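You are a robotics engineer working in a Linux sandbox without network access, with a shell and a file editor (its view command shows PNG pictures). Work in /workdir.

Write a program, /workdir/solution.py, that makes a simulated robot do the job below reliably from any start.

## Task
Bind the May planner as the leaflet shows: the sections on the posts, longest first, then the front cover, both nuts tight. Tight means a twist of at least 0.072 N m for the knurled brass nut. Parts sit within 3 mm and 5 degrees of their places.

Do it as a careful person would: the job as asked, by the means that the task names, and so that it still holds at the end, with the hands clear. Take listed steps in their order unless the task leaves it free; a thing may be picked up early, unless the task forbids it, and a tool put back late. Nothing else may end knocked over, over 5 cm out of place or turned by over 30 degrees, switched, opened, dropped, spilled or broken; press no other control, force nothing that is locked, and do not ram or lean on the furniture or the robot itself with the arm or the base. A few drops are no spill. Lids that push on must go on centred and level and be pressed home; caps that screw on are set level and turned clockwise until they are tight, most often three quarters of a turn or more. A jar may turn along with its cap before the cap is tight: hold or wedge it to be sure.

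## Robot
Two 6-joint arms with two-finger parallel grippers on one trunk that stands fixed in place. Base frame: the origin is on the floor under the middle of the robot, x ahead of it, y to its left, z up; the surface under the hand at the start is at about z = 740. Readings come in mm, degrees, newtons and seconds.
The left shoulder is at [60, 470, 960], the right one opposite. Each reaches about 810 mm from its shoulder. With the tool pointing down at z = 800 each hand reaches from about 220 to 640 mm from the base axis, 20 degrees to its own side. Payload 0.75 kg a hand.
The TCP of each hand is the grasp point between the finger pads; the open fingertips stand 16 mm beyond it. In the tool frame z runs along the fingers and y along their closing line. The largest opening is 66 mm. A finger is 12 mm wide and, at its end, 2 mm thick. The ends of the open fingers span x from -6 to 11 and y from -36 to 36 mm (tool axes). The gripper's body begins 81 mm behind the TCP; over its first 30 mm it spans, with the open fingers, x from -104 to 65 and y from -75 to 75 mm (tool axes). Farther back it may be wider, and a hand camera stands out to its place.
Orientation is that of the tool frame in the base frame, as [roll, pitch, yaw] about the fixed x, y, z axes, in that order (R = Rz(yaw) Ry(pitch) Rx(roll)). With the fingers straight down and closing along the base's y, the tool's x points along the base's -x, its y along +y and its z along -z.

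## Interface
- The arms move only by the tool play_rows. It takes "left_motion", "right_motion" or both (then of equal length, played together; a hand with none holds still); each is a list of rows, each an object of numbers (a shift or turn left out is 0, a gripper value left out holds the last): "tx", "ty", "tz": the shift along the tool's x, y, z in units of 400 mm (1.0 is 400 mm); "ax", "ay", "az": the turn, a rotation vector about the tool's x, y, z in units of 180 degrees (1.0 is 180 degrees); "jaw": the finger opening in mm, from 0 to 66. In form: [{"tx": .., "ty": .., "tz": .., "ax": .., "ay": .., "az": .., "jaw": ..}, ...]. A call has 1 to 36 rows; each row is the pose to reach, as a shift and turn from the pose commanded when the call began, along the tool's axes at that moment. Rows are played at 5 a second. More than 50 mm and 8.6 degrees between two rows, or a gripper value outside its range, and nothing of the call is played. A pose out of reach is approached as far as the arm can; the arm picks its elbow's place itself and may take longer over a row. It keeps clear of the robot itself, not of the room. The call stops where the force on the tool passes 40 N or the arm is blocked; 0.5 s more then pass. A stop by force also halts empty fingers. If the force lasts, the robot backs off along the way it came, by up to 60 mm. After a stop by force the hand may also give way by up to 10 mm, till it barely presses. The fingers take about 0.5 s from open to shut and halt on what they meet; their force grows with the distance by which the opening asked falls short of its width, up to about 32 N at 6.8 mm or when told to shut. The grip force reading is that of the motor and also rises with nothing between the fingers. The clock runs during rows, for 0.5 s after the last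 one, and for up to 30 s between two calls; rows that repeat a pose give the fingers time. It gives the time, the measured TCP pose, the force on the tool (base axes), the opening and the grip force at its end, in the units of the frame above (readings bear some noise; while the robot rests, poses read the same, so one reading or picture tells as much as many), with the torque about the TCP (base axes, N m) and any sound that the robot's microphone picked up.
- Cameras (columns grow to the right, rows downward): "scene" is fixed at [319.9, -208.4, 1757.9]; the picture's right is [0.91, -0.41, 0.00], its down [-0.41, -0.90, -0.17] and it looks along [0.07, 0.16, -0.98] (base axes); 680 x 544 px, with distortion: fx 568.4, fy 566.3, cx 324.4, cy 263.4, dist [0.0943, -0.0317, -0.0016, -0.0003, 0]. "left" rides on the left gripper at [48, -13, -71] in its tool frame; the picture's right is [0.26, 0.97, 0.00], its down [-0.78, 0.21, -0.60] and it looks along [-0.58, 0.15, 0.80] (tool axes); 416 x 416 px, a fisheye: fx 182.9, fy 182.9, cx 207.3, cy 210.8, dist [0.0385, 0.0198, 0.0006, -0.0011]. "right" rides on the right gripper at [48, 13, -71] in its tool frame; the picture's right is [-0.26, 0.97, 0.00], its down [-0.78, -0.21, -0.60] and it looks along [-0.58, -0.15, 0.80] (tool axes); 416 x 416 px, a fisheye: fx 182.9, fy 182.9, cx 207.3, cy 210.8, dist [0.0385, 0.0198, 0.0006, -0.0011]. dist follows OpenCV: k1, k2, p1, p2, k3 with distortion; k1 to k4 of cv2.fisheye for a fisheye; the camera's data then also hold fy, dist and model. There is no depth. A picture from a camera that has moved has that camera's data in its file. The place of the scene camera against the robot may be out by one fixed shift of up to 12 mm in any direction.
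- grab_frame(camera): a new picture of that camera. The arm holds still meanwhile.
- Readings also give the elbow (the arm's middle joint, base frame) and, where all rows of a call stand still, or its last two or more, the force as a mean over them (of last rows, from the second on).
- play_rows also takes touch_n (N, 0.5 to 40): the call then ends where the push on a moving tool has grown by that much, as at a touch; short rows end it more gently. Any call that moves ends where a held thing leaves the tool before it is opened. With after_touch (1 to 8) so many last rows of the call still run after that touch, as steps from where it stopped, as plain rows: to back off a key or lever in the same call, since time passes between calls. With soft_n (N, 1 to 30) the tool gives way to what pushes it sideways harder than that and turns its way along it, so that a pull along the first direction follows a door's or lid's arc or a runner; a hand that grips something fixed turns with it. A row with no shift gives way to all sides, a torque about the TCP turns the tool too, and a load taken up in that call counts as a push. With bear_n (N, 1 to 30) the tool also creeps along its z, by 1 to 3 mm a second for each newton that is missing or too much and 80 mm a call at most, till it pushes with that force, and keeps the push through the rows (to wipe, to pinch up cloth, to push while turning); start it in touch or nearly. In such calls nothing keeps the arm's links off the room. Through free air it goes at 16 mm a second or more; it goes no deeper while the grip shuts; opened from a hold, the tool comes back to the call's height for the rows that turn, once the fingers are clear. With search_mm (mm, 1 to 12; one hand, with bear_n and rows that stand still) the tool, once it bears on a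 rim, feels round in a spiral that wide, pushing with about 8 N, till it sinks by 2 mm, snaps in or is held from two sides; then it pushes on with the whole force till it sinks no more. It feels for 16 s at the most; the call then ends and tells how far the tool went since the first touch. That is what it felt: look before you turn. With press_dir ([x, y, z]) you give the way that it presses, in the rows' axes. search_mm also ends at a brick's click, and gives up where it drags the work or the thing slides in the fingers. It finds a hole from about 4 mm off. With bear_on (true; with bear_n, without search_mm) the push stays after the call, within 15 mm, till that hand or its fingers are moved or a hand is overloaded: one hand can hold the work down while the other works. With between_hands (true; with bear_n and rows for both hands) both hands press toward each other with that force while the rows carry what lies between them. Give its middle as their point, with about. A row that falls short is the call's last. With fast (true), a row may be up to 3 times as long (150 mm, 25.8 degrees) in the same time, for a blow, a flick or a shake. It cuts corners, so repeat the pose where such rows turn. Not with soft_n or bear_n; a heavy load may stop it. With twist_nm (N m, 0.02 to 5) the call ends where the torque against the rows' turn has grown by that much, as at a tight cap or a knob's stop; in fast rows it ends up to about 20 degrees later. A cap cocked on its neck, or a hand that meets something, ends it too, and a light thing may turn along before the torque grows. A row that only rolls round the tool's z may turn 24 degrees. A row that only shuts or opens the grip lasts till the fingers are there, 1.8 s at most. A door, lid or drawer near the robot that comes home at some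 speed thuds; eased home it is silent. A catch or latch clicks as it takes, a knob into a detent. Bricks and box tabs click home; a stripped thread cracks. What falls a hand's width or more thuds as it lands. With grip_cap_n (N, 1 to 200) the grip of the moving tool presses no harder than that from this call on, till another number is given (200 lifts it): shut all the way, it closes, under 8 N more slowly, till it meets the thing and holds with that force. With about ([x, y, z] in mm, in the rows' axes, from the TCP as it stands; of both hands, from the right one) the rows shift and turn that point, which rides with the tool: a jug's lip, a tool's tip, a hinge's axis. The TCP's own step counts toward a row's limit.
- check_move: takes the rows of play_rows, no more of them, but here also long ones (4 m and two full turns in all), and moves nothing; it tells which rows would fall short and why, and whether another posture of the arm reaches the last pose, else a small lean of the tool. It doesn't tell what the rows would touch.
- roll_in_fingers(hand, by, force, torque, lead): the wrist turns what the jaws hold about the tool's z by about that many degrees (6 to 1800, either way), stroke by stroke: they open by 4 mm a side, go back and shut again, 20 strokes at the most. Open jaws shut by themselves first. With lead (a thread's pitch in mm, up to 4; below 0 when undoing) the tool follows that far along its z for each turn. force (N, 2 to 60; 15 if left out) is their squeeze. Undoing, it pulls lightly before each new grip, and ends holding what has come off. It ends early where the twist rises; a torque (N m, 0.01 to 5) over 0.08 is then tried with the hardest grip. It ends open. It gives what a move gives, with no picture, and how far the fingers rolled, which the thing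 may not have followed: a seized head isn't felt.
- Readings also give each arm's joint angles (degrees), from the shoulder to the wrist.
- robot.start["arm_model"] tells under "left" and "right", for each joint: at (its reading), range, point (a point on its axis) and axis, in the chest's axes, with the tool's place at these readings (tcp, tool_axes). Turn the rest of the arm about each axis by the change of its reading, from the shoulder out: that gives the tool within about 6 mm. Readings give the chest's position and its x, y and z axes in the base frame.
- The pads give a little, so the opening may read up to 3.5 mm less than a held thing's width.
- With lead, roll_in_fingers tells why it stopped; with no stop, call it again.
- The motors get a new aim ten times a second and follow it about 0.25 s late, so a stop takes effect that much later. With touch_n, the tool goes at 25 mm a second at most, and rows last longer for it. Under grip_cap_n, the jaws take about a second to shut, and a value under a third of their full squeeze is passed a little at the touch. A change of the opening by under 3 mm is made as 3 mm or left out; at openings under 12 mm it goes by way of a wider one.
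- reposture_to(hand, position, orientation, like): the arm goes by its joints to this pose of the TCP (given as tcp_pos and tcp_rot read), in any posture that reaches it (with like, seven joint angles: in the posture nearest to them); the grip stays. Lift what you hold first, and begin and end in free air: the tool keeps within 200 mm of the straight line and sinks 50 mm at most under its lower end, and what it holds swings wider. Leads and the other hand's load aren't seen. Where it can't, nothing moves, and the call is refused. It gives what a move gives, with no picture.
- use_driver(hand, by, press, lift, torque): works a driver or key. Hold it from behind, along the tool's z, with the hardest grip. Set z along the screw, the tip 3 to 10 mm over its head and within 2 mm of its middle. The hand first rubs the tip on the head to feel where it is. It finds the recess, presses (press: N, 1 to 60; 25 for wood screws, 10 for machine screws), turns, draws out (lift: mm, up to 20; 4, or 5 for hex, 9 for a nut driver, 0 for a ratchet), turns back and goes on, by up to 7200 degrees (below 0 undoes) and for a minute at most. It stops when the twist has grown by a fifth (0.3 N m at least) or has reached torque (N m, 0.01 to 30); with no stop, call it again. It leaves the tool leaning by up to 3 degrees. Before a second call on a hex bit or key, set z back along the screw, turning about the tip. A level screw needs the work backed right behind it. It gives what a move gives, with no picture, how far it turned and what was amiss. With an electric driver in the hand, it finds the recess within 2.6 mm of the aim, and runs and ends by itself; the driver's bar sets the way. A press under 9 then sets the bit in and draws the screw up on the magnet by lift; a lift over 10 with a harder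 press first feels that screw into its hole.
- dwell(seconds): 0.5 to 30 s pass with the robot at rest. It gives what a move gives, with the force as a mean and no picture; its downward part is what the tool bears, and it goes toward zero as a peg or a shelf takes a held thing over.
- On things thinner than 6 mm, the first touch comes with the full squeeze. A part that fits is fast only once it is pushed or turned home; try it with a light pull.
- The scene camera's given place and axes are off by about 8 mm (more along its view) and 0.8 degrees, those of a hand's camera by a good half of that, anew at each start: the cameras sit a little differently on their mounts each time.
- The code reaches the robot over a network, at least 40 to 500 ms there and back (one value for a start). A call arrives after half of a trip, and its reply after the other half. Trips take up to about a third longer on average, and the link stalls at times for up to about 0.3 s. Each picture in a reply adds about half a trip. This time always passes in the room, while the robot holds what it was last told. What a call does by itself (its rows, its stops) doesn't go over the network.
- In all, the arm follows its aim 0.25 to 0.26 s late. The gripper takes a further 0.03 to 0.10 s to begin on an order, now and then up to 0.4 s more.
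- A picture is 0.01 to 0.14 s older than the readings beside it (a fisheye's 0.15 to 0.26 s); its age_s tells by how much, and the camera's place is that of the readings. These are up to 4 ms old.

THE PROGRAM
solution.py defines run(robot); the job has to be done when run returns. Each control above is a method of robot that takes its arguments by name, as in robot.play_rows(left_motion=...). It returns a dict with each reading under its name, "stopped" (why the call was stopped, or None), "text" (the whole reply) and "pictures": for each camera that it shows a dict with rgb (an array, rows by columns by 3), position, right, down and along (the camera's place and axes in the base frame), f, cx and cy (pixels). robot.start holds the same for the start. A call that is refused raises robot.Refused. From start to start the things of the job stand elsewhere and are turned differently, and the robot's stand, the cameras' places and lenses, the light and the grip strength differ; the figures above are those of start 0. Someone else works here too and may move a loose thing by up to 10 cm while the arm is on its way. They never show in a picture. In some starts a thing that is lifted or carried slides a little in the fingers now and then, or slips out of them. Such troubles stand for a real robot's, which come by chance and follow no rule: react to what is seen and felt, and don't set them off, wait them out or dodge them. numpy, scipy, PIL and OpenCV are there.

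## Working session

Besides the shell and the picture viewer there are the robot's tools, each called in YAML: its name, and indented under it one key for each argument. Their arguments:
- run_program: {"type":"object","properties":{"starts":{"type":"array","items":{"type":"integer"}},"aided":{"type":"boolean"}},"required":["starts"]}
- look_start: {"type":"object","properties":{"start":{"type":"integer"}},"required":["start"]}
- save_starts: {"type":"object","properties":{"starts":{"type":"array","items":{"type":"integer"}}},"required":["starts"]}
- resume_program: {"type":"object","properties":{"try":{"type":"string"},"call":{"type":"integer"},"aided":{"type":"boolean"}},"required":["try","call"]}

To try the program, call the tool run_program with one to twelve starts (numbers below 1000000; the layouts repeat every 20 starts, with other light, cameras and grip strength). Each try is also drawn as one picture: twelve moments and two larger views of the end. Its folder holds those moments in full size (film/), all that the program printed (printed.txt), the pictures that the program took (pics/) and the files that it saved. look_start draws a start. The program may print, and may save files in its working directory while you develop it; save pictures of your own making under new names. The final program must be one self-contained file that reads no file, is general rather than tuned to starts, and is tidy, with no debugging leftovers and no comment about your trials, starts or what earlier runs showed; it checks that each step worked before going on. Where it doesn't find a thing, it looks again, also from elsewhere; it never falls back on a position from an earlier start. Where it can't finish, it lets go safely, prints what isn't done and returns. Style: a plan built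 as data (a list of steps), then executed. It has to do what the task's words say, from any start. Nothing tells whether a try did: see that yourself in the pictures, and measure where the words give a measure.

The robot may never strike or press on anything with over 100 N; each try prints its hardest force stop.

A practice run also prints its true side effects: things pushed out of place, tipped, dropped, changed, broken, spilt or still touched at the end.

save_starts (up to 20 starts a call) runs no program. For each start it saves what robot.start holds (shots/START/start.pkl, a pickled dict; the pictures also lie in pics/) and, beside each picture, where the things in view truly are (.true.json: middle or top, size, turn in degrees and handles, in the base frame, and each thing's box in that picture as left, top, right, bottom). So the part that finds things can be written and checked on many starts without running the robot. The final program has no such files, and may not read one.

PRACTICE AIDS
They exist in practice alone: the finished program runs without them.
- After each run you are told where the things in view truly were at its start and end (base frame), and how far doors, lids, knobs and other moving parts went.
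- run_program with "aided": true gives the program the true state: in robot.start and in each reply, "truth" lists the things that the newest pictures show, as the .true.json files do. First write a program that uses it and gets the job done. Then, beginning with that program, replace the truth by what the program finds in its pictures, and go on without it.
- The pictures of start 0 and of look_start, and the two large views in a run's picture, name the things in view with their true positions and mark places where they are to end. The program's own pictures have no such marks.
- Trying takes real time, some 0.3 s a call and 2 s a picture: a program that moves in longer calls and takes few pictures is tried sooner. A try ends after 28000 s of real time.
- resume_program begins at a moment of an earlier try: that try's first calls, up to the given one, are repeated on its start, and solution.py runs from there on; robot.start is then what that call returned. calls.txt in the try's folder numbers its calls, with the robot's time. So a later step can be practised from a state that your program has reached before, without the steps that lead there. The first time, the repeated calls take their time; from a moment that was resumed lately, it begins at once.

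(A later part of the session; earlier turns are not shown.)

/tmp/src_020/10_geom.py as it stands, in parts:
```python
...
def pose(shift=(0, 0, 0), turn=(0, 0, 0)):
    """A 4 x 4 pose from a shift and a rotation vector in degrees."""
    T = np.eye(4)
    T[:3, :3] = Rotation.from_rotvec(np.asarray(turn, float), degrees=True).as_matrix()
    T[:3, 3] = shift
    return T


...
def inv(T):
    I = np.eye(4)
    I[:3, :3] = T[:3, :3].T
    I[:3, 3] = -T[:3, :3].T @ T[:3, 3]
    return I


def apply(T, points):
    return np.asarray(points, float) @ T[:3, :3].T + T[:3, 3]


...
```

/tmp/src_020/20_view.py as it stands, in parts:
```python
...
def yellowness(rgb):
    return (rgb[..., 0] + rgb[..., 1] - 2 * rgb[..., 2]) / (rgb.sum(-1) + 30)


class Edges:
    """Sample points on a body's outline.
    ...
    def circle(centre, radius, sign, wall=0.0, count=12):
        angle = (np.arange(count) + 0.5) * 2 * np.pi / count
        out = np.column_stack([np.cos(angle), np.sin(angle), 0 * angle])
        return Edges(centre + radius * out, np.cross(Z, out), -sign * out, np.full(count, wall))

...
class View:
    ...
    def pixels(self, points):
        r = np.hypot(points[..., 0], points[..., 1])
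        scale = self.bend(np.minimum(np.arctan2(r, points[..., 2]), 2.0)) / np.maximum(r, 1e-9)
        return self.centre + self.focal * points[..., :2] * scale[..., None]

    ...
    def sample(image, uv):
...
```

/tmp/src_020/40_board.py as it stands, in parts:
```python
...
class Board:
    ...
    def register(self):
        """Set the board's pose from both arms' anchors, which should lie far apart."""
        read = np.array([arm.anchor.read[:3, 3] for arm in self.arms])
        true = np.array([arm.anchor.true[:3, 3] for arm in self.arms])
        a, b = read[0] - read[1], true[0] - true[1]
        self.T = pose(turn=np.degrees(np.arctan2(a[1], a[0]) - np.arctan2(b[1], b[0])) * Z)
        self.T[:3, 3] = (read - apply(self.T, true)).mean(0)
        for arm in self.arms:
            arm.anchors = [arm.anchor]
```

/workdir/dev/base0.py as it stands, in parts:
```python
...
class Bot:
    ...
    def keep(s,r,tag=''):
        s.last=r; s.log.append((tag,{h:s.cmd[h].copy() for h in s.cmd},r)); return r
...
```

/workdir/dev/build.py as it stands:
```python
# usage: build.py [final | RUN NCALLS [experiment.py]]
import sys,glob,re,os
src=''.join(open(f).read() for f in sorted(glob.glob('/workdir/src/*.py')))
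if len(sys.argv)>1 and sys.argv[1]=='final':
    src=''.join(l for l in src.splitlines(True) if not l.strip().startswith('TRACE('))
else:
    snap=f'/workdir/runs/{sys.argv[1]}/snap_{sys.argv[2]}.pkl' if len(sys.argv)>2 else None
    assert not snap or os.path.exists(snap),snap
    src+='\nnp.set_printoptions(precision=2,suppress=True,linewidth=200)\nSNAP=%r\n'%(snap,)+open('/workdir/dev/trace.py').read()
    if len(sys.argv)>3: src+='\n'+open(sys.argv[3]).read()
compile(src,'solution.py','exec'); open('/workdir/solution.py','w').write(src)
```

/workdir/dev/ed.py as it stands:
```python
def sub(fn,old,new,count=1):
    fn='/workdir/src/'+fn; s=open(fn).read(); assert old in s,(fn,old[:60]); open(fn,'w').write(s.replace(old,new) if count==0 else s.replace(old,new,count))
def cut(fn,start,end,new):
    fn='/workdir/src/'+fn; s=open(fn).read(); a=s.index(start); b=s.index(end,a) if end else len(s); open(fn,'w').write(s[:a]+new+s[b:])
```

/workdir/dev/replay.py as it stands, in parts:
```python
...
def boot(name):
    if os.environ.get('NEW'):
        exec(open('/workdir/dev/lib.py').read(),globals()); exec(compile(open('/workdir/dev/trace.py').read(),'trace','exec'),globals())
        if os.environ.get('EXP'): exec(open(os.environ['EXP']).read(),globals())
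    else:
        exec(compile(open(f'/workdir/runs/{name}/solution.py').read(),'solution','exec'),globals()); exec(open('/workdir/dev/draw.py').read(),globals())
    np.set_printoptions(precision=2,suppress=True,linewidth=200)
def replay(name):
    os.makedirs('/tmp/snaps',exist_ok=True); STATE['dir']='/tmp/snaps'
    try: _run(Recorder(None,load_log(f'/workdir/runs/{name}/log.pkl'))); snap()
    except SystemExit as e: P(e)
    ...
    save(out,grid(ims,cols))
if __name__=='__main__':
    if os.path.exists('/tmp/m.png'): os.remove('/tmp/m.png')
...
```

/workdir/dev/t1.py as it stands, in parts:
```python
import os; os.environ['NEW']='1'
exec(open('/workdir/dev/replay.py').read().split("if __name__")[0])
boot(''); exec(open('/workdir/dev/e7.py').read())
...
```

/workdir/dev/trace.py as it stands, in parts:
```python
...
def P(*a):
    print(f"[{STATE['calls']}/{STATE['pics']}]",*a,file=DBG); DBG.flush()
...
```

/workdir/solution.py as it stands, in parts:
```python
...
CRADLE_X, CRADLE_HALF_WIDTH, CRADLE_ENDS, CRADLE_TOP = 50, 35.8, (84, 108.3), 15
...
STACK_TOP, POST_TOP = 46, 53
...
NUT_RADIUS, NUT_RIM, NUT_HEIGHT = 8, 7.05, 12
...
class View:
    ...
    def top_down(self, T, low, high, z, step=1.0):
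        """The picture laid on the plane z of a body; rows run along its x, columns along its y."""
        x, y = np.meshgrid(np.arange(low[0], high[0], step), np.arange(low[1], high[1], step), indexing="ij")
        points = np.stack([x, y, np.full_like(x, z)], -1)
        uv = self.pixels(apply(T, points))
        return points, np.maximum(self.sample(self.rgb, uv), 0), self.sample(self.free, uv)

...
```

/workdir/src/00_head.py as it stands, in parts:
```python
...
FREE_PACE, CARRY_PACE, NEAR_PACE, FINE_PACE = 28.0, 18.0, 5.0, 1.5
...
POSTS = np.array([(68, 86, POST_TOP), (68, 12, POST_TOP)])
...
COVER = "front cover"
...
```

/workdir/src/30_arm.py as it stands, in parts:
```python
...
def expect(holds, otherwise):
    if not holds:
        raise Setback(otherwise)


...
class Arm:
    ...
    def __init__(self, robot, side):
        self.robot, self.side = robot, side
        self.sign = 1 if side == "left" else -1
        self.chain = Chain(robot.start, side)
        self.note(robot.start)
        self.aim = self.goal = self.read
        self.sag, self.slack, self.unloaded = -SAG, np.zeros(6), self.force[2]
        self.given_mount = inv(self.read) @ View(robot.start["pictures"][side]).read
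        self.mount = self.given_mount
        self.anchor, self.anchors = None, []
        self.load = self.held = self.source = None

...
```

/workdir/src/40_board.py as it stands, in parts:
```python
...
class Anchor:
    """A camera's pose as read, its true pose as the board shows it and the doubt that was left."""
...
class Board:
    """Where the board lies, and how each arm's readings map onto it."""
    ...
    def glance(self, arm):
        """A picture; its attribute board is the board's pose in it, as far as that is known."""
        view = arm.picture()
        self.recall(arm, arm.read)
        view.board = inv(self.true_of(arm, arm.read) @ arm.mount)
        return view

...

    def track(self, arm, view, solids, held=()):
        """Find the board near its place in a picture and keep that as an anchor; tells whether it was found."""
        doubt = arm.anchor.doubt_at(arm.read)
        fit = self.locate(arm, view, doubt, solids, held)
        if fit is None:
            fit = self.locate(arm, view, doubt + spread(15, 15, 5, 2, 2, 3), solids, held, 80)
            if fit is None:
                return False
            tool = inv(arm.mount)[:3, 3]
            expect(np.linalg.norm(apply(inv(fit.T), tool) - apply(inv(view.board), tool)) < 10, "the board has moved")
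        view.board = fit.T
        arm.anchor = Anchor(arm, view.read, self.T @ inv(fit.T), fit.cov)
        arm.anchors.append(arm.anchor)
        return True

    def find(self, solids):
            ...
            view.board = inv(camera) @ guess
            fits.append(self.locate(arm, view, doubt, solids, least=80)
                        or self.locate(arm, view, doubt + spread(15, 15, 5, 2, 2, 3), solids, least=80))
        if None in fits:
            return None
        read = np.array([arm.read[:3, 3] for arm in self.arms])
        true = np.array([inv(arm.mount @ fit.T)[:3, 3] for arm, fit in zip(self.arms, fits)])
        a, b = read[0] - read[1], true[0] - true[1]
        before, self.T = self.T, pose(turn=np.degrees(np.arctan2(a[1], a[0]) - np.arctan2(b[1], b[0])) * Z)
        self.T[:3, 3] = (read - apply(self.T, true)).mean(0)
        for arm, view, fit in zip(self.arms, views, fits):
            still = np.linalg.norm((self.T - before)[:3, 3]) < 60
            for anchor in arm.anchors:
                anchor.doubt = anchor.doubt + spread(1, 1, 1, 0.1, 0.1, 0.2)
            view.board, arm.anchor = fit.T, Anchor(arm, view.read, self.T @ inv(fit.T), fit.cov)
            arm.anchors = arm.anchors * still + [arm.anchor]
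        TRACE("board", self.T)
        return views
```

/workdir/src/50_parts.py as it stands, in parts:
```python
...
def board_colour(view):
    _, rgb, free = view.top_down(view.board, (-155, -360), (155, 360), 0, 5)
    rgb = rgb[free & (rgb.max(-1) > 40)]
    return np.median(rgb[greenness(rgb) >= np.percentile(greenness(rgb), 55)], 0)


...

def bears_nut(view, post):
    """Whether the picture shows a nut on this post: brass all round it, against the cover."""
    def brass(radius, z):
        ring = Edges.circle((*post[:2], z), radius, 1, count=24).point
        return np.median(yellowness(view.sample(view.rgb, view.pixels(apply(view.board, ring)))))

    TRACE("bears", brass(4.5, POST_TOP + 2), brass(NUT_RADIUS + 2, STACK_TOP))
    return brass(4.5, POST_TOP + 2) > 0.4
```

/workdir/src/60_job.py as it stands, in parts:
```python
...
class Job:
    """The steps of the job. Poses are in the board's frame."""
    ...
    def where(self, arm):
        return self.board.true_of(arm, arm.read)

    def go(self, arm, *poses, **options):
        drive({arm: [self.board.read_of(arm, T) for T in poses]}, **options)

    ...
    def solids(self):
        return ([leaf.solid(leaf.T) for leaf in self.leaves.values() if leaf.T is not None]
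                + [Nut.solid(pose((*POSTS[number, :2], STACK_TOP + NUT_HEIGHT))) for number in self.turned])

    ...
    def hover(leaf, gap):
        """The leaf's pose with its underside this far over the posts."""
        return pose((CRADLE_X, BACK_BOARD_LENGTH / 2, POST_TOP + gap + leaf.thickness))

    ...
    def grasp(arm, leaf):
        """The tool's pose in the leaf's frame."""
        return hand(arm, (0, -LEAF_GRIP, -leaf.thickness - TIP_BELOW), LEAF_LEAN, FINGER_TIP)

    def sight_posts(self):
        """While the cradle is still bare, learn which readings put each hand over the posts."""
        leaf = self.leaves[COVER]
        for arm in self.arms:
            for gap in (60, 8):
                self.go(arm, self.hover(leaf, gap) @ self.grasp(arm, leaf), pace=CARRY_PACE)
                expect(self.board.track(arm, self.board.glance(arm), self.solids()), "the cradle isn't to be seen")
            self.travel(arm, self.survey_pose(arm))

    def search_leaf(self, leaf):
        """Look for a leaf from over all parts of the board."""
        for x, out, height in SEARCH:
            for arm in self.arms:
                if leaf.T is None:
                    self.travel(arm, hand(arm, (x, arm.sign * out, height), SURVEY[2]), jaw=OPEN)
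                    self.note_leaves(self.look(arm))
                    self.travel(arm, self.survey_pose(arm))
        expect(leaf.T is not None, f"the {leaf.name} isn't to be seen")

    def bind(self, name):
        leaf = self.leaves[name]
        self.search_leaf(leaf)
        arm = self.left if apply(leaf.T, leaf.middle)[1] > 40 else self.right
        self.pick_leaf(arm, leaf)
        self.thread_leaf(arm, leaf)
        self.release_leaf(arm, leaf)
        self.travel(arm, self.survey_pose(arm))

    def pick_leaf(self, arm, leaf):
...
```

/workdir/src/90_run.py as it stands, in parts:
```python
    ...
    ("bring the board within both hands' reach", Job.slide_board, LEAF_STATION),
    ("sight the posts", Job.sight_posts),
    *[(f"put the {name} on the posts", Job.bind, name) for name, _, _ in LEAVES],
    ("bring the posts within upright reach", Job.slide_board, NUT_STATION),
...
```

```bash
cd /workdir && cat > /tmp/p2.py <<'E'
exec(open('/workdir/dev/ed.py').read())
cut('40_board.py','        before, self.T = self.T, pose(','        TRACE("board"','''        T = pose(turn=np.degrees(np.arctan2(a[1], a[0]) - np.arctan2(b[1], b[0])) * Z)
        T[:3, 3] = (read - apply(T, true)).mean(0)
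        if np.linalg.norm(apply(T, true) - apply(self.T, true), axis=1).max() > 3:
            self.T = T
            for arm in self.arms:
                arm.anchors, arm.knows_posts = [], False
        for arm, view, fit in zip(self.arms, views, fits):
            self.keep(arm, view, fit)
''')
sub('40_board.py','''        view.board = fit.T
        arm.anchor = Anchor(arm, view.read, self.T @ inv(fit.T), fit.cov)
        arm.anchors.append(arm.anchor)
        return True
''','''        self.keep(arm, view, fit)
        return True
''')
sub('40_board.py','''    def track(''','''    def keep(self, arm, view, fit):
        view.board, arm.anchor = fit.T, Anchor(arm, view.read, self.T @ inv(fit.T), fit.cov)
        arm.anchors.append(arm.anchor)

    def track(''')
sub('40_board.py','''            tool = inv(arm.mount)[:3, 3]
            expect(np.linalg.norm(apply(inv(fit.T), tool) - apply(inv(view.board), tool)) < 10, "the board has moved")
''','''            shift = (inv(arm.mount @ fit.T) - inv(arm.mount @ view.board))[:3, 3]
            expect(np.linalg.norm(shift) < 8 + 2 * np.sqrt(doubt[0, 0]), "the board has moved")
''')
sub('30_arm.py','self.anchor, self.anchors = None, []','self.anchor, self.anchors, self.knows_posts = None, [], False')
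cut('60_job.py','    def sight_posts(','    def search_leaf(','''    def sight_posts(self, arm):
        """With no leaf in the way, learn which readings put the hand over the posts."""
        leaf = self.leaves[COVER]
        for gap in (60, 8):
            self.go(arm, self.hover(leaf, gap) @ self.grasp(arm, leaf), pace=CARRY_PACE)
            expect(self.board.track(arm, self.board.glance(arm), self.solids()), "the cradle isn't to be seen")
        arm.knows_posts = True

''')
sub('60_job.py','''        self.pick_leaf(arm, leaf)
        self.thread''','''        if not arm.knows_posts:
            self.sight_posts(arm)
        self.pick_leaf(arm, leaf)
        self.thread''')
sub('90_run.py','''    ("sight the posts", Job.sight_posts),
''','')
E
python /tmp/p2.py
cat > /tmp/bears.py <<'E'
import sys,os
exec(open('/workdir/dev/replay.py').read().split("if __name__")[0])
name=sys.argv[1]
boot(name)
_t=Board.track
def tr(self,arm,view,*a):
    r=_t(self,arm,view,*a); job=STATE['job']
    if len(job.stack)==8 and r and abs(job.where(arm)[0,3]-68)<20:
        def brass(post,radius,z):
            ring=Edges.circle((*post[:2],z),radius,1,count=24).point; uv=view.pixels(apply(view.board,ring)); f=view.sample(view.free,uv)
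            return '%.2f(%d)'%(np.median(yellowness(view.sample(view.rgb,uv))[f]) if f.any() else -1,f.sum())
        cov=np.array([(x,y,46) for x in range(26,56,4) for y in range(0,96,6)],float); uv=view.pixels(apply(view.board,cov)); f=view.sample(view.free,uv)
        print(name,STATE['pics'],job.where(arm)[:3,3].round(0),job.capped,[brass(p,4.5,55) for p in POSTS],'cover %.2f'%np.median(yellowness(view.sample(view.rgb,uv))[f]),'board %.2f'%yellowness(board_colour(view)))
    return r
Board.track=tr
def TRACE(*a): pass
replay(name)
E
for s in 9 4 2 5 10 8; do python /tmp/bears.py 020_start$s 2>&1 | grep "^020" > /tmp/b$s.txt & [ $s = 4 -o $s = 5 ] && wait; done; wait; cat /tmp/b{9,4,2,5,10,8}.txt
```

```text
020_start9 99 [ 71.  89. 102.] set() ['0.19(20)', '0.20(24)'] cover 0.19 board 0.00
020_start9 100 [71. 83. 79.] set() ['0.44(22)', '0.21(24)'] cover 0.19 board 0.01
020_start9 105 [ 75.  18. 106.] {0} ['0.34(24)', '0.20(24)'] cover 0.19 board 0.01
020_start9 106 [67. 10. 76.] {0} ['0.41(19)', '0.43(21)'] cover 0.19 board 0.01
020_start9 107 [60. 15. 66.] {0, 1} ['-1.00(0)', '0.47(24)'] cover 0.18 board 0.00
020_start9 108 [58. 12. 64.] {0, 1} ['-1.00(0)', '0.44(24)'] cover 0.17 board 0.01
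020_start9 109 [58. 11. 65.] {0, 1} ['-1.00(0)', '0.49(24)'] cover 0.16 board 0.00
020_start9 110 [61. 14. 64.] {0, 1} ['-1.00(0)', '0.41(24)'] cover 0.14 board 0.00
020_start9 111 [61. 16. 63.] {0, 1} ['-1.00(0)', '0.20(24)'] cover 0.19 board 0.01
020_start4 87 [ 73.  90. 102.] set() ['0.13(24)', '0.14(24)'] cover 0.14 board -0.06
020_start4 88 [73. 85. 83.] set() ['0.36(24)', '0.15(24)'] cover 0.14 board -0.06
020_start4 95 [ 71.  15. 103.] {0} ['0.24(24)', '0.14(24)'] cover 0.13 board -0.05
020_start4 96 [69. 10. 80.] {0} ['0.25(24)', '0.40(24)'] cover 0.13 board -0.05
020_start2 86 [ 69.  85. 106.] set() ['0.21(24)', '0.22(24)'] cover 0.21 board 0.03
020_start2 87 [71. 84. 79.] set() ['0.47(23)', '0.22(24)'] cover 0.21 board 0.03
020_start2 93 [ 68.  16. 104.] {0} ['0.27(24)', '0.22(23)'] cover 0.21 board 0.03
020_start2 94 [73. 10. 80.] {0} ['0.27(24)', '0.41(24)'] cover 0.21 board 0.04
020_start2 96 [  57. -375.  176.] {0, 1} ['-1.00(0)', '-1.00(0)'] cover nan board 0.01
020_start5 82 [ 70.  87. 107.] set() ['0.18(24)', '0.20(24)'] cover 0.18 board 0.00
020_start5 83 [72. 84. 80.] set() ['0.38(24)', '0.20(24)'] cover 0.18 board 0.00
020_start5 88 [ 71.  12. 105.] {0} ['0.31(24)', '0.19(24)'] cover 0.18 board 0.00
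020_start5 89 [70. 11. 79.] {0} ['0.33(24)', '0.45(24)'] cover 0.18 board 0.01
020_start5 91 [  52. -374.  175.] {0, 1} ['-1.00(0)', '-1.00(0)'] cover nan board 0.02
020_start10 85 [ 76.  88. 107.] set() ['0.12(24)', '0.12(24)'] cover 0.12 board -0.08
020_start10 86 [71. 84. 79.] set() ['0.37(21)', '0.13(24)'] cover 0.11 board -0.08
020_start10 91 [ 70.  14. 103.] {0} ['0.33(24)', '0.12(24)'] cover 0.11 board -0.08
020_start10 92 [73. 10. 81.] {0} ['0.33(24)', '0.31(24)'] cover 0.11 board -0.08
020_start8 90 [ 71.  87. 105.] set() ['0.14(24)', '0.15(24)'] cover 0.14 board -0.05
020_start8 91 [74. 85. 82.] set() ['0.34(24)', '0.15(24)'] cover 0.14 board -0.05
020_start8 96 [ 71.  14. 108.] {0} ['0.18(24)', '0.14(24)'] cover 0.14 board -0.05
020_start8 97 [73. 12. 80.] {0} ['0.23(24)', '0.37(24)'] cover 0.14 board -0.05
020_start8 98 [66. 19. 65.] {0, 1} ['-0.05(17)', '0.16(24)'] cover 0.14 board -0.05
020_start8 99 [61. 22. 48.] {0, 1} ['-1.00(0)', '0.11(24)'] cover 0.18 board -0.05
```

```bash
cd /workdir && cat > /tmp/pp.py <<'E'
import sys,pickle,cv2,numpy as np
def pics(run):
    L=pickle.load(open(f'/workdir/runs/{run}/log.pkl','rb'))
    return [None]+[cv2.imdecode(list(r['pictures'].values())[0]['rgb'],1)[...,::-1] for n,kw,r in L if n=='grab_frame']
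ims=[]
for a in sys.argv[3:]:
    run,ns=a.split(':'); P=pics(run)
    for n in ns.split(','):
        x0,y0,x1,y1,k=eval(sys.argv[2]); im=cv2.resize(P[int(n)][y0:y1,x0:x1],None,fx=k,fy=k,interpolation=cv2.INTER_CUBIC); cv2.putText(im,f'{run[4:]}:{n}',(5,20),0,.6,(255,255,255),2); ims.append(im)
c=int(sys.argv[1]); ims+=[0*ims[0]]*(-len(ims)%c)
cv2.imwrite('/tmp/m.png',np.vstack([np.hstack(ims[i:i+c]) for i in range(0,len(ims),c)]))
E
cp /tmp/pp.py dev/pp.py; python dev/pp.py 3 "(100,60,380,260,2)" 020_start8:96,97,98 020_start4:95,96 020_start2:93 020_start9:107,110,111
```

```text
(no output)
```

View /tmp/m.png

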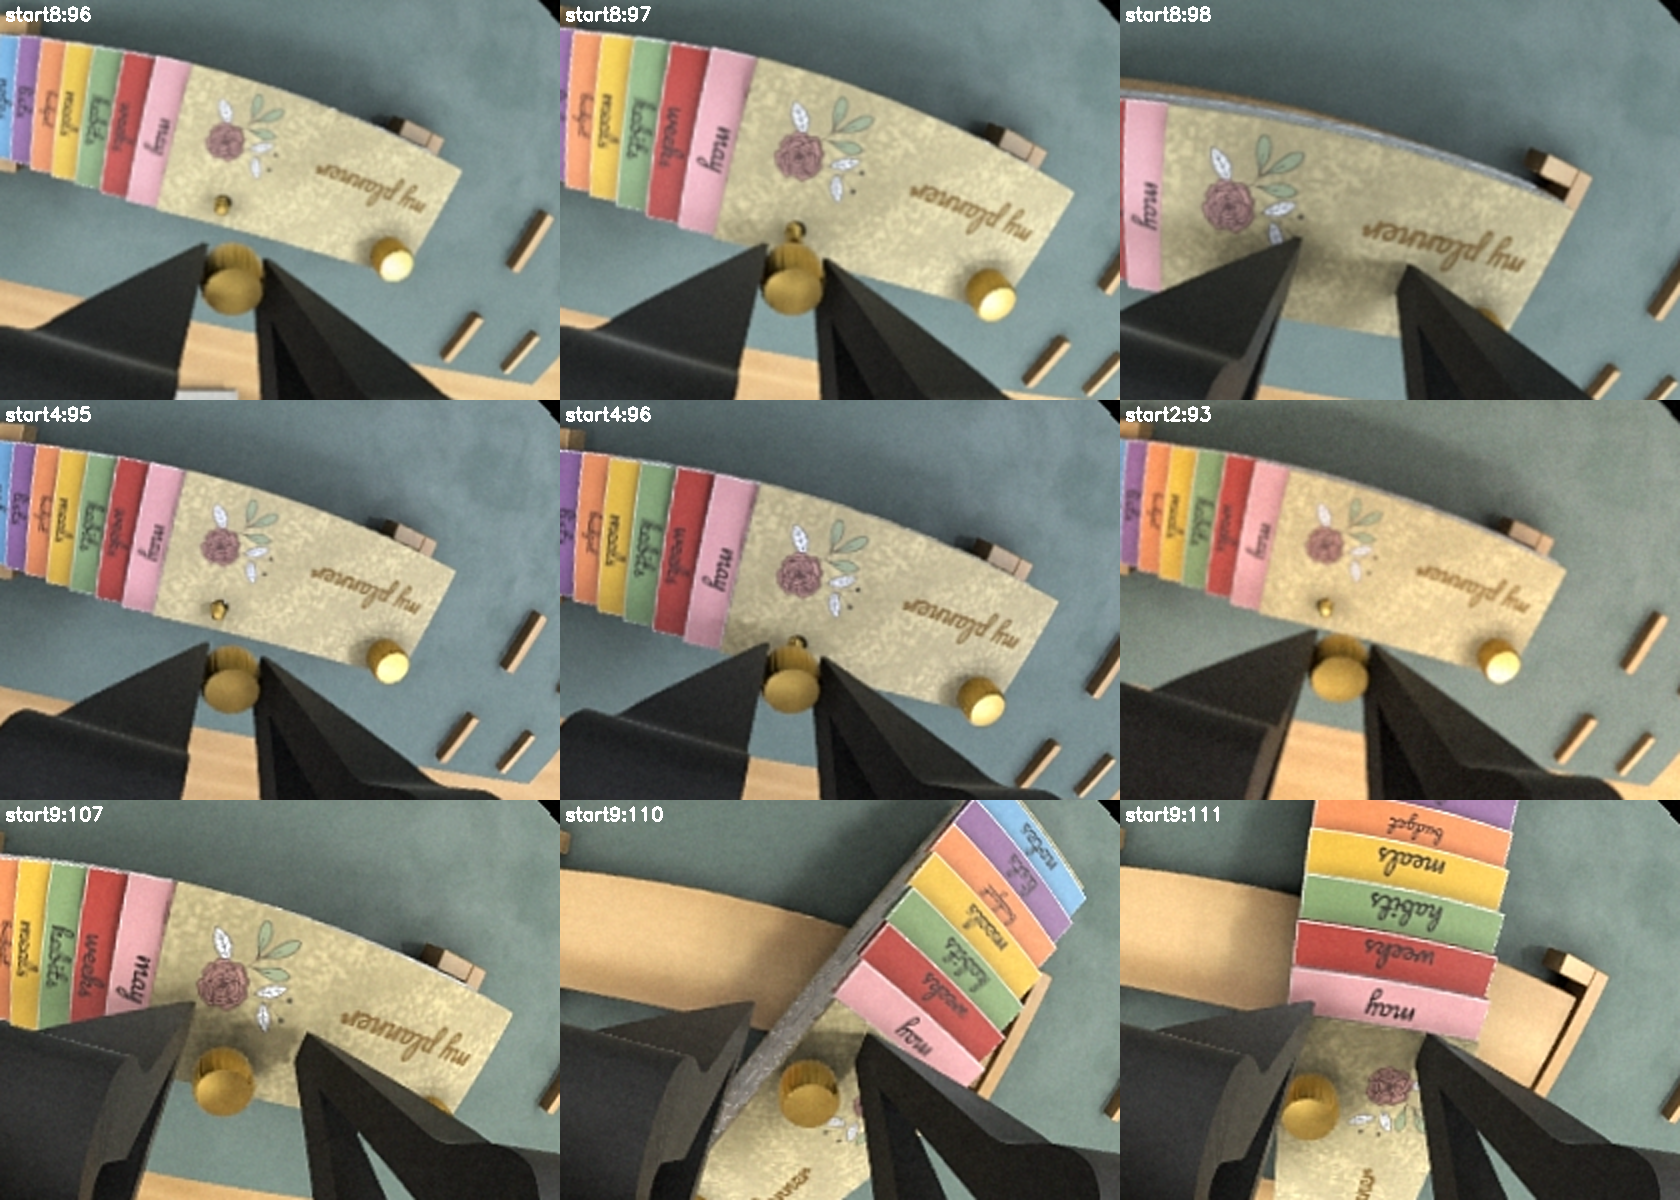

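```bash
cd /workdir && cat > /tmp/p3.py <<'E'
exec(open('/workdir/dev/ed.py').read())
cut('50_parts.py','def bears_nut(',None,'''def cover_colour(view):
    _, rgb, free = view.top_down(view.board, (CRADLE_X - 24, 0), (CRADLE_X + 10, 95), STACK_TOP, 3)
    expect(free.any(), "the cover isn't to be seen")
    return np.median(rgb[free], 0)


def bears_nut(view, post):
    """Whether the picture shows brass all round the tip of this post."""
    uv = view.pixels(apply(view.board, Edges.circle(post, NUT_RIM - 1.5, 1, count=24).point))
    brass = np.percentile(yellowness(view.sample(view.rgb, uv)), 70) - yellowness(cover_colour(view))
    TRACE("bears", brass)
    return brass > 0.09
''')
E
python /tmp/p3.py && python dev/build.py && python -m pyflakes solution.py 2>&1 | head; (while true; do echo "$(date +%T) $(free -m | awk '/Mem/{print $3}') $(ps -eo rss,pcpu,comm --sort=-rss | head -4 | tail -3 | tr '\n' ' ') n=$(pgrep -c python)"; sleep 30; done > /tmp/mem.log 2>&1 &)
```

```text
python3.13: No module named pyflakes
```

run_program:
  starts: [1,3,6,7,8,9,11,18]

```text
start 1: the program ran to its end; ended at 1410 s after 895 calls; force stops 0; side effects: none; picture: runs/021_start1/film.png
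truly, at the start (base frame, mm): blue planner section middle [447.0, 230.0, 760.0], turned -90.0 degrees; purple planner section middle [363.0, -280.0, 760.0], turned -90.0 degrees; orange planner section middle [533.0, -280.0, 760.0], turned -90.0 degrees; yellow planner section middle [617.0, 230.0, 760.0], turned -90.0 degrees; green planner section middle [362.0, 230.0, 760.0], turned -90.0 degrees; red planner section middle [618.0, -280.0, 760.0], turned -90.0 degrees; pink planner section middle [448.0, -280.0, 760.0], turned -90.0 degrees; planner front cover middle [532.0, 230.0, 759.0], turned -90.0 degrees; knurled brass nut middle [440.0, 91.0, 755.0], turned 33.0 degrees; knurled brass nut middle [430.0, -65.0, 755.0], turned 90.0 degrees; binding board middle [490.0, -25.0, 752.0], turned -90.0 degrees; planner back board middle [540.0, -25.0, 781.0], turned -90.0 degrees
truly, at the end (base frame, mm): blue planner section middle [527.0, -21.0, 766.0], turned -91.0 degrees; purple planner section middle [527.0, -15.0, 770.0], turned -90.0 degrees; orange planner section middle [527.0, -9.0, 774.0], turned -91.0 degrees; yellow planner section middle [527.0, -3.0, 778.0], turned -91.0 degrees; green planner section middle [527.0, 4.0, 782.0], turned -91.0 degrees; red planner section middle [527.0, 9.0, 786.0], turned -91.0 degrees; pink planner section middle [527.0, 16.0, 790.0], turned -91.0 degrees; planner front cover middle [526.0, 22.0, 793.0], turned -91.0 degrees; knurled brass nut middle [544.0, -11.0, 801.0], turned -3.0 degrees; knurled brass nut middle [546.0, 63.0, 801.0], turned 64.0 degrees; planner back board middle [526.0, -23.0, 781.0], turned -91.0 degrees; binding board middle [477.0, -22.0, 752.0], turned -91.0 degrees; ink pad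 block middle [610.0, 722.0, 752.0], turned -90.0 degrees
Trying to screw the second nut tight: the fingers don't settle round the nut
Trying to screw the second nut tight: the fingers don't settle round the nut
Trying to screw the second nut tight: stopped in row 1 (left hand): the held thing left the tool; the commanded pose is now the measured one
The planner is bound.

start 3: the program ran to its end; ended at 1587 s after 745 calls; force stops 0; side effects: none; picture: runs/021_start3/film.png
truly, at the start (base frame, mm): blue planner section middle [447.0, 230.0, 760.0], turned -90.0 degrees; purple planner section middle [363.0, -280.0, 760.0], turned -90.0 degrees; orange planner section middle [533.0, -280.0, 760.0], turned -90.0 degrees; yellow planner section middle [617.0, 230.0, 760.0], turned -90.0 degrees; green planner section middle [362.0, 230.0, 760.0], turned -90.0 degrees; red planner section middle [618.0, -280.0, 760.0], turned -90.0 degrees; pink planner section middle [448.0, -280.0, 760.0], turned -90.0 degrees; planner front cover middle [532.0, 230.0, 759.0], turned -90.0 degrees; knurled brass nut middle [431.0, 42.0, 755.0], turned -111.0 degrees; knurled brass nut middle [444.0, -56.0, 755.0], turned -104.0 degrees; binding board middle [490.0, -25.0, 752.0], turned -90.0 degrees; planner back board middle [540.0, -25.0, 781.0], turned -90.0 degrees
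truly, at the end (base frame, mm): blue planner section middle [528.0, -24.0, 767.0], turned -93.0 degrees; purple planner section middle [528.0, -18.0, 771.0], turned -93.0 degrees; orange planner section middle [529.0, -12.0, 775.0], turned -93.0 degrees; yellow planner section middle [528.0, -6.0, 779.0], turned -93.0 degrees; green planner section middle [529.0, 0.0, 783.0], turned -93.0 degrees; red planner section middle [529.0, 6.0, 787.0], turned -94.0 degrees; pink planner section middle [529.0, 12.0, 791.0], turned -94.0 degrees; planner front cover middle [530.0, 18.0, 794.0], turned -94.0 degrees; knurled brass nut middle [551.0, 59.0, 801.0], turned -151.0 degrees; knurled brass nut middle [546.0, -15.0, 802.0], turned -149.0 degrees; planner back board middle [527.0, -26.0, 783.0], turned -94.0 degrees; binding board middle [482.0, -25.0, 752.0], turned -91.0 degrees; ink pad block middle [610.0, 722.0, 752.0], turned -90.0 degrees
Trying to put the orange section on the posts: stopped in row 5 (right hand): the held thing left the tool; the commanded pose is now the measured one
The planner is bound.

start 6: the program ran to its end; ended at 1229 s after 746 calls; force stops 0; side effects: none; picture: runs/021_start6/film.png
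truly, at the start (base frame, mm): blue planner section middle [398.0, 230.0, 760.0], turned -90.0 degrees; purple planner section middle [313.0, -280.0, 760.0], turned -90.0 degrees; orange planner section middle [483.0, -280.0, 760.0], turned -90.0 degrees; yellow planner section middle [568.0, 230.0, 760.0], turned -90.0 degrees; green planner section middle [313.0, 230.0, 760.0], turned -90.0 degrees; red planner section middle [568.0, -280.0, 760.0], turned -90.0 degrees; pink planner section middle [397.0, -280.0, 760.0], turned -90.0 degrees; planner front cover middle [482.0, 230.0, 759.0], turned -90.0 degrees; knurled brass nut middle [384.0, 100.0, 755.0], turned -88.0 degrees; knurled brass nut middle [380.0, -65.0, 755.0], turned 90.0 degrees; binding board middle [440.0, -25.0, 752.0], turned -90.0 degrees; planner back board middle [490.0, -25.0, 781.0], turned -90.0 degrees
truly, at the end (base frame, mm): blue planner section middle [483.0, -23.0, 767.0], turned -91.0 degrees; purple planner section middle [483.0, -17.0, 771.0], turned -91.0 degrees; orange planner section middle [484.0, -11.0, 775.0], turned -90.0 degrees; yellow planner section middle [484.0, -6.0, 779.0], turned -91.0 degrees; green planner section middle [483.0, 0.0, 783.0], turned -91.0 degrees; red planner section middle [483.0, 6.0, 787.0], turned -91.0 degrees; pink planner section middle [483.0, 13.0, 791.0], turned -91.0 degrees; planner front cover middle [483.0, 19.0, 794.0], turned -91.0 degrees; knurled brass nut middle [501.0, -13.0, 802.0], turned -100.0 degrees; knurled brass nut middle [502.0, 60.0, 801.0], turned 65.0 degrees; planner back board middle [483.0, -26.0, 783.0], turned -91.0 degrees; binding board middle [434.0, -26.0, 752.0], turned -90.0 degrees; ink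 pad block middle [560.0, 722.0, 752.0], turned -90.0 degrees
Trying to screw the first nut tight: the fingers didn't reach the board beside the nut
The planner is bound.

start 7: the program ran to its end; ended at 649 s after 392 calls; force stops 0; side effects: none; picture: runs/021_start7/film.png
truly, at the start (base frame, mm): blue planner section middle [447.0, 180.0, 760.0], turned -90.0 degrees; purple planner section middle [363.0, -330.0, 760.0], turned -90.0 degrees; orange planner section middle [533.0, -330.0, 760.0], turned -90.0 degrees; yellow planner section middle [617.0, 180.0, 760.0], turned -90.0 degrees; green planner section middle [362.0, 180.0, 760.0], turned -90.0 degrees; red planner section middle [618.0, -330.0, 760.0], turned -90.0 degrees; pink planner section middle [448.0, -330.0, 760.0], turned -90.0 degrees; planner front cover middle [532.0, 180.0, 759.0], turned -90.0 degrees; knurled brass nut middle [447.0, 49.0, 755.0], turned -145.0 degrees; knurled brass nut middle [430.0, -115.0, 755.0], turned 90.0 degrees; binding board middle [490.0, -75.0, 752.0], turned -90.0 degrees; planner back board middle [540.0, -75.0, 781.0], turned -90.0 degrees
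truly, at the end (base frame, mm): blue planner section middle [460.0, -37.0, 766.0], turned -91.0 degrees; purple planner section middle [460.0, -30.0, 770.0], turned -91.0 degrees; orange planner section middle [460.0, -25.0, 774.0], turned -91.0 degrees; yellow planner section middle [496.0, 88.0, 773.0], turned -88.0 degrees; green planner section middle [291.0, 218.0, 760.0], turned -91.0 degrees; red planner section middle [534.0, -297.0, 760.0], turned -91.0 degrees; pink planner section middle [362.0, -292.0, 760.0], turned -91.0 degrees; planner front cover middle [459.0, 215.0, 759.0], turned -91.0 degrees; knurled brass nut middle [369.0, 87.0, 755.0], turned -146.0 degrees; knurled brass nut middle [349.0, -77.0, 755.0], turned 89.0 degrees; planner back board middle [459.0, -39.0, 781.0], turned -91.0 degrees; binding board middle [409.0, -38.0, 752.0], turned -91.0 degrees; ink pad block middle [610.0, 672.0, 752.0], turned -90.0 degrees
Trying to put the yellow section on the posts: stopped in row 11 (left hand): the held thing left the tool; the commanded pose is now the measured one
Trying to put the yellow section on the posts: the yellow section isn't to be seen
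Trying to put the yellow section on the posts: the yellow section isn't to be seen
Trying to put the yellow section on the posts: the yellow section isn't to be seen
Trying to put the yellow section on the posts: the yellow section isn't to be seen
Trying to put the yellow section on the posts: the yellow section isn't to be seen
Not done: put the yellow section on the posts; put the green section on the posts; put the red section on the posts; put the pink section on the posts; put the front cover on the posts; bring the posts within upright reach; screw the first nut tight; screw the second nut tight; slide the board back to its place

start 8: the program ran to its end; ended at 1387 s after 710 calls; force stops 0; side effects: none; picture: runs/021_start8/film.png
truly, at the start (base frame, mm): blue planner section middle [398.0, 230.0, 760.0], turned -90.0 degrees; purple planner section middle [313.0, -280.0, 760.0], turned -90.0 degrees; orange planner section middle [483.0, -280.0, 760.0], turned -90.0 degrees; yellow planner section middle [568.0, 230.0, 760.0], turned -90.0 degrees; green planner section middle [313.0, 230.0, 760.0], turned -90.0 degrees; red planner section middle [567.0, -280.0, 760.0], turned -90.0 degrees; pink planner section middle [397.0, -280.0, 760.0], turned -90.0 degrees; planner front cover middle [482.0, 230.0, 759.0], turned -90.0 degrees; knurled brass nut middle [380.0, 15.0, 755.0], turned 90.0 degrees; knurled brass nut middle [380.0, -65.0, 755.0], turned 90.0 degrees; binding board middle [440.0, -25.0, 752.0], turned -90.0 degrees; planner back board middle [490.0, -25.0, 781.0], turned -90.0 degrees
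truly, at the end (base frame, mm): blue planner section middle [487.0, -25.0, 766.0], turned -90.0 degrees; purple planner section middle [487.0, -19.0, 770.0], turned -90.0 degrees; orange planner section middle [487.0, -13.0, 774.0], turned -90.0 degrees; yellow planner section middle [487.0, -8.0, 778.0], turned -90.0 degrees; green planner section middle [487.0, -2.0, 782.0], turned -90.0 degrees; red planner section middle [487.0, 4.0, 786.0], turned -90.0 degrees; pink planner section middle [486.0, 11.0, 790.0], turned -90.0 degrees; planner front cover middle [486.0, 17.0, 793.0], turned -90.0 degrees; knurled brass nut middle [505.0, 58.0, 801.0], turned 60.0 degrees; knurled brass nut middle [505.0, -16.0, 801.0], turned 66.0 degrees; planner back board middle [487.0, -28.0, 781.0], turned -90.0 degrees; binding board middle [437.0, -28.0, 752.0], turned -90.0 degrees; ink pad block middle [560.0, 722.0, 752.0], turned -90.0 degrees
The planner is bound.

start 9: the program ran to its end; ended at 1667 s after 919 calls; force stops 0; side effects: none; picture: runs/021_start9/film.png
truly, at the start (base frame, mm): blue planner section middle [398.0, 230.0, 760.0], turned -90.0 degrees; purple planner section middle [313.0, -280.0, 760.0], turned -90.0 degrees; orange planner section middle [483.0, -280.0, 760.0], turned -90.0 degrees; yellow planner section middle [568.0, 230.0, 760.0], turned -90.0 degrees; green planner section middle [313.0, 230.0, 760.0], turned -90.0 degrees; red planner section middle [567.0, -280.0, 760.0], turned -90.0 degrees; pink planner section middle [397.0, -280.0, 760.0], turned -90.0 degrees; planner front cover middle [482.0, 230.0, 759.0], turned -90.0 degrees; knurled brass nut middle [379.0, 38.0, 755.0], turned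 -129.0 degrees; knurled brass nut middle [380.0, -65.0, 755.0], turned 90.0 degrees; binding board middle [440.0, -25.0, 752.0], turned -90.0 degrees; planner back board middle [490.0, -25.0, 781.0], turned -90.0 degrees
truly, at the end (base frame, mm): blue planner section middle [505.0, 121.0, 764.0], turned 90.0 degrees; purple planner section middle [505.0, 114.0, 768.0], turned 90.0 degrees; orange planner section middle [505.0, 108.0, 771.0], turned 90.0 degrees; yellow planner section middle [505.0, 101.0, 774.0], turned 90.0 degrees; green planner section middle [505.0, 95.0, 778.0], turned 90.0 degrees; red planner section middle [505.0, 89.0, 781.0], turned 90.0 degrees; pink planner section middle [505.0, 82.0, 784.0], turned 90.0 degrees; planner front cover middle [505.0, 76.0, 787.0], turned 89.0 degrees; knurled brass nut middle [487.0, 107.0, 798.0], turned 62.0 degrees; knurled brass nut middle [487.0, 34.0, 790.0], turned -116.0 degrees; ink pad block middle [560.0, 722.0, 752.0], turned -90.0 degrees; planner back board middle [505.0, 121.0, 780.0], turned 90.0 degrees; binding board middle [397.0, 75.0, 752.0], turned -90.0 degrees
Trying to screw the second nut tight: the fingers missed the nut on its post
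Trying to screw the second nut tight: the nut has come off its post
Trying to screw the second nut tight: no loose nut is to be seen
Trying to screw the second nut tight: no loose nut is to be seen
Trying to screw the second nut tight: no loose nut is to be seen
Trying to screw the second nut tight: no loose nut is to be seen
Not done: screw the second nut tight; slide the board back to its place

start 11: the program ran to its end; ended at 1620 s after 807 calls; force stops 0; side effects: none; picture: runs/021_start11/film.png
truly, at the start (base frame, mm): blue planner section middle [398.0, 230.0, 760.0], turned -90.0 degrees; purple planner section middle [313.0, -280.0, 760.0], turned -90.0 degrees; orange planner section middle [483.0, -280.0, 760.0], turned -90.0 degrees; yellow planner section middle [568.0, 230.0, 760.0], turned -90.0 degrees; green planner section middle [313.0, 230.0, 760.0], turned -90.0 degrees; red planner section middle [568.0, -280.0, 760.0], turned -90.0 degrees; pink planner section middle [398.0, -280.0, 760.0], turned -90.0 degrees; planner front cover middle [482.0, 230.0, 759.0], turned -90.0 degrees; knurled brass nut middle [380.0, 15.0, 755.0], turned 90.0 degrees; knurled brass nut middle [397.0, -71.0, 755.0], turned -48.0 degrees; planner back board middle [490.0, -25.0, 781.0], turned -90.0 degrees; binding board middle [440.0, -25.0, 752.0], turned -90.0 degrees
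truly, at the end (base frame, mm): blue planner section middle [486.0, -28.0, 766.0], turned -90.0 degrees; purple planner section middle [487.0, -22.0, 770.0], turned -90.0 degrees; orange planner section middle [487.0, -16.0, 774.0], turned -90.0 degrees; yellow planner section middle [487.0, -10.0, 778.0], turned -90.0 degrees; green planner section middle [487.0, -4.0, 782.0], turned -90.0 degrees; red planner section middle [487.0, 2.0, 786.0], turned -90.0 degrees; pink planner section middle [487.0, 8.0, 790.0], turned -91.0 degrees; planner front cover middle [487.0, 14.0, 793.0], turned -91.0 degrees; knurled brass nut middle [505.0, 56.0, 801.0], turned 63.0 degrees; knurled brass nut middle [505.0, -18.0, 801.0], turned -85.0 degrees; planner back board middle [487.0, -30.0, 781.0], turned -90.0 degrees; binding board middle [437.0, -31.0, 752.0], turned -90.0 degrees; ink pad block middle [560.0, 722.0, 752.0], turned -90.0 degrees
Trying to put the orange section on the posts: the orange section doesn't lie on the stack
Trying to put the orange section on the posts: the orange section doesn't lie on the stack
The planner is bound.

start 18: the program ran to its end; ended at 1241 s after 725 calls; force stops 0; side effects: none; picture: runs/021_start18/film.png
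truly, at the start (base frame, mm): blue planner section middle [497.0, 180.0, 760.0], turned -90.0 degrees; purple planner section middle [413.0, -330.0, 760.0], turned -90.0 degrees; orange planner section middle [583.0, -330.0, 760.0], turned -90.0 degrees; yellow planner section middle [667.0, 180.0, 760.0], turned -90.0 degrees; green planner section middle [412.0, 180.0, 760.0], turned -90.0 degrees; red planner section middle [668.0, -330.0, 760.0], turned -90.0 degrees; pink planner section middle [498.0, -330.0, 760.0], turned -90.0 degrees; planner front cover middle [582.0, 180.0, 759.0], turned -90.0 degrees; knurled brass nut middle [492.0, 25.0, 755.0], turned -170.0 degrees; knurled brass nut middle [480.0, -115.0, 755.0], turned 90.0 degrees; binding board middle [540.0, -75.0, 752.0], turned -90.0 degrees; planner back board middle [590.0, -75.0, 781.0], turned -90.0 degrees
truly, at the end (base frame, mm): blue planner section middle [574.0, -75.0, 766.0], turned -91.0 degrees; purple planner section middle [573.0, -69.0, 770.0], turned -91.0 degrees; orange planner section middle [574.0, -63.0, 774.0], turned -91.0 degrees; yellow planner section middle [574.0, -58.0, 778.0], turned -91.0 degrees; green planner section middle [574.0, -51.0, 782.0], turned -91.0 degrees; red planner section middle [574.0, -45.0, 786.0], turned -91.0 degrees; pink planner section middle [574.0, -39.0, 790.0], turned -91.0 degrees; planner front cover middle [573.0, -32.0, 793.0], turned -92.0 degrees; knurled brass nut middle [591.0, -66.0, 801.0], turned 170.0 degrees; knurled brass nut middle [593.0, 8.0, 801.0], turned 64.0 degrees; planner back board middle [573.0, -77.0, 781.0], turned -91.0 degrees; binding board middle [523.0, -77.0, 752.0], turned -91.0 degrees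; ink pad block middle [660.0, 672.0, 752.0], turned -90.0 degrees
The planner is bound.
```

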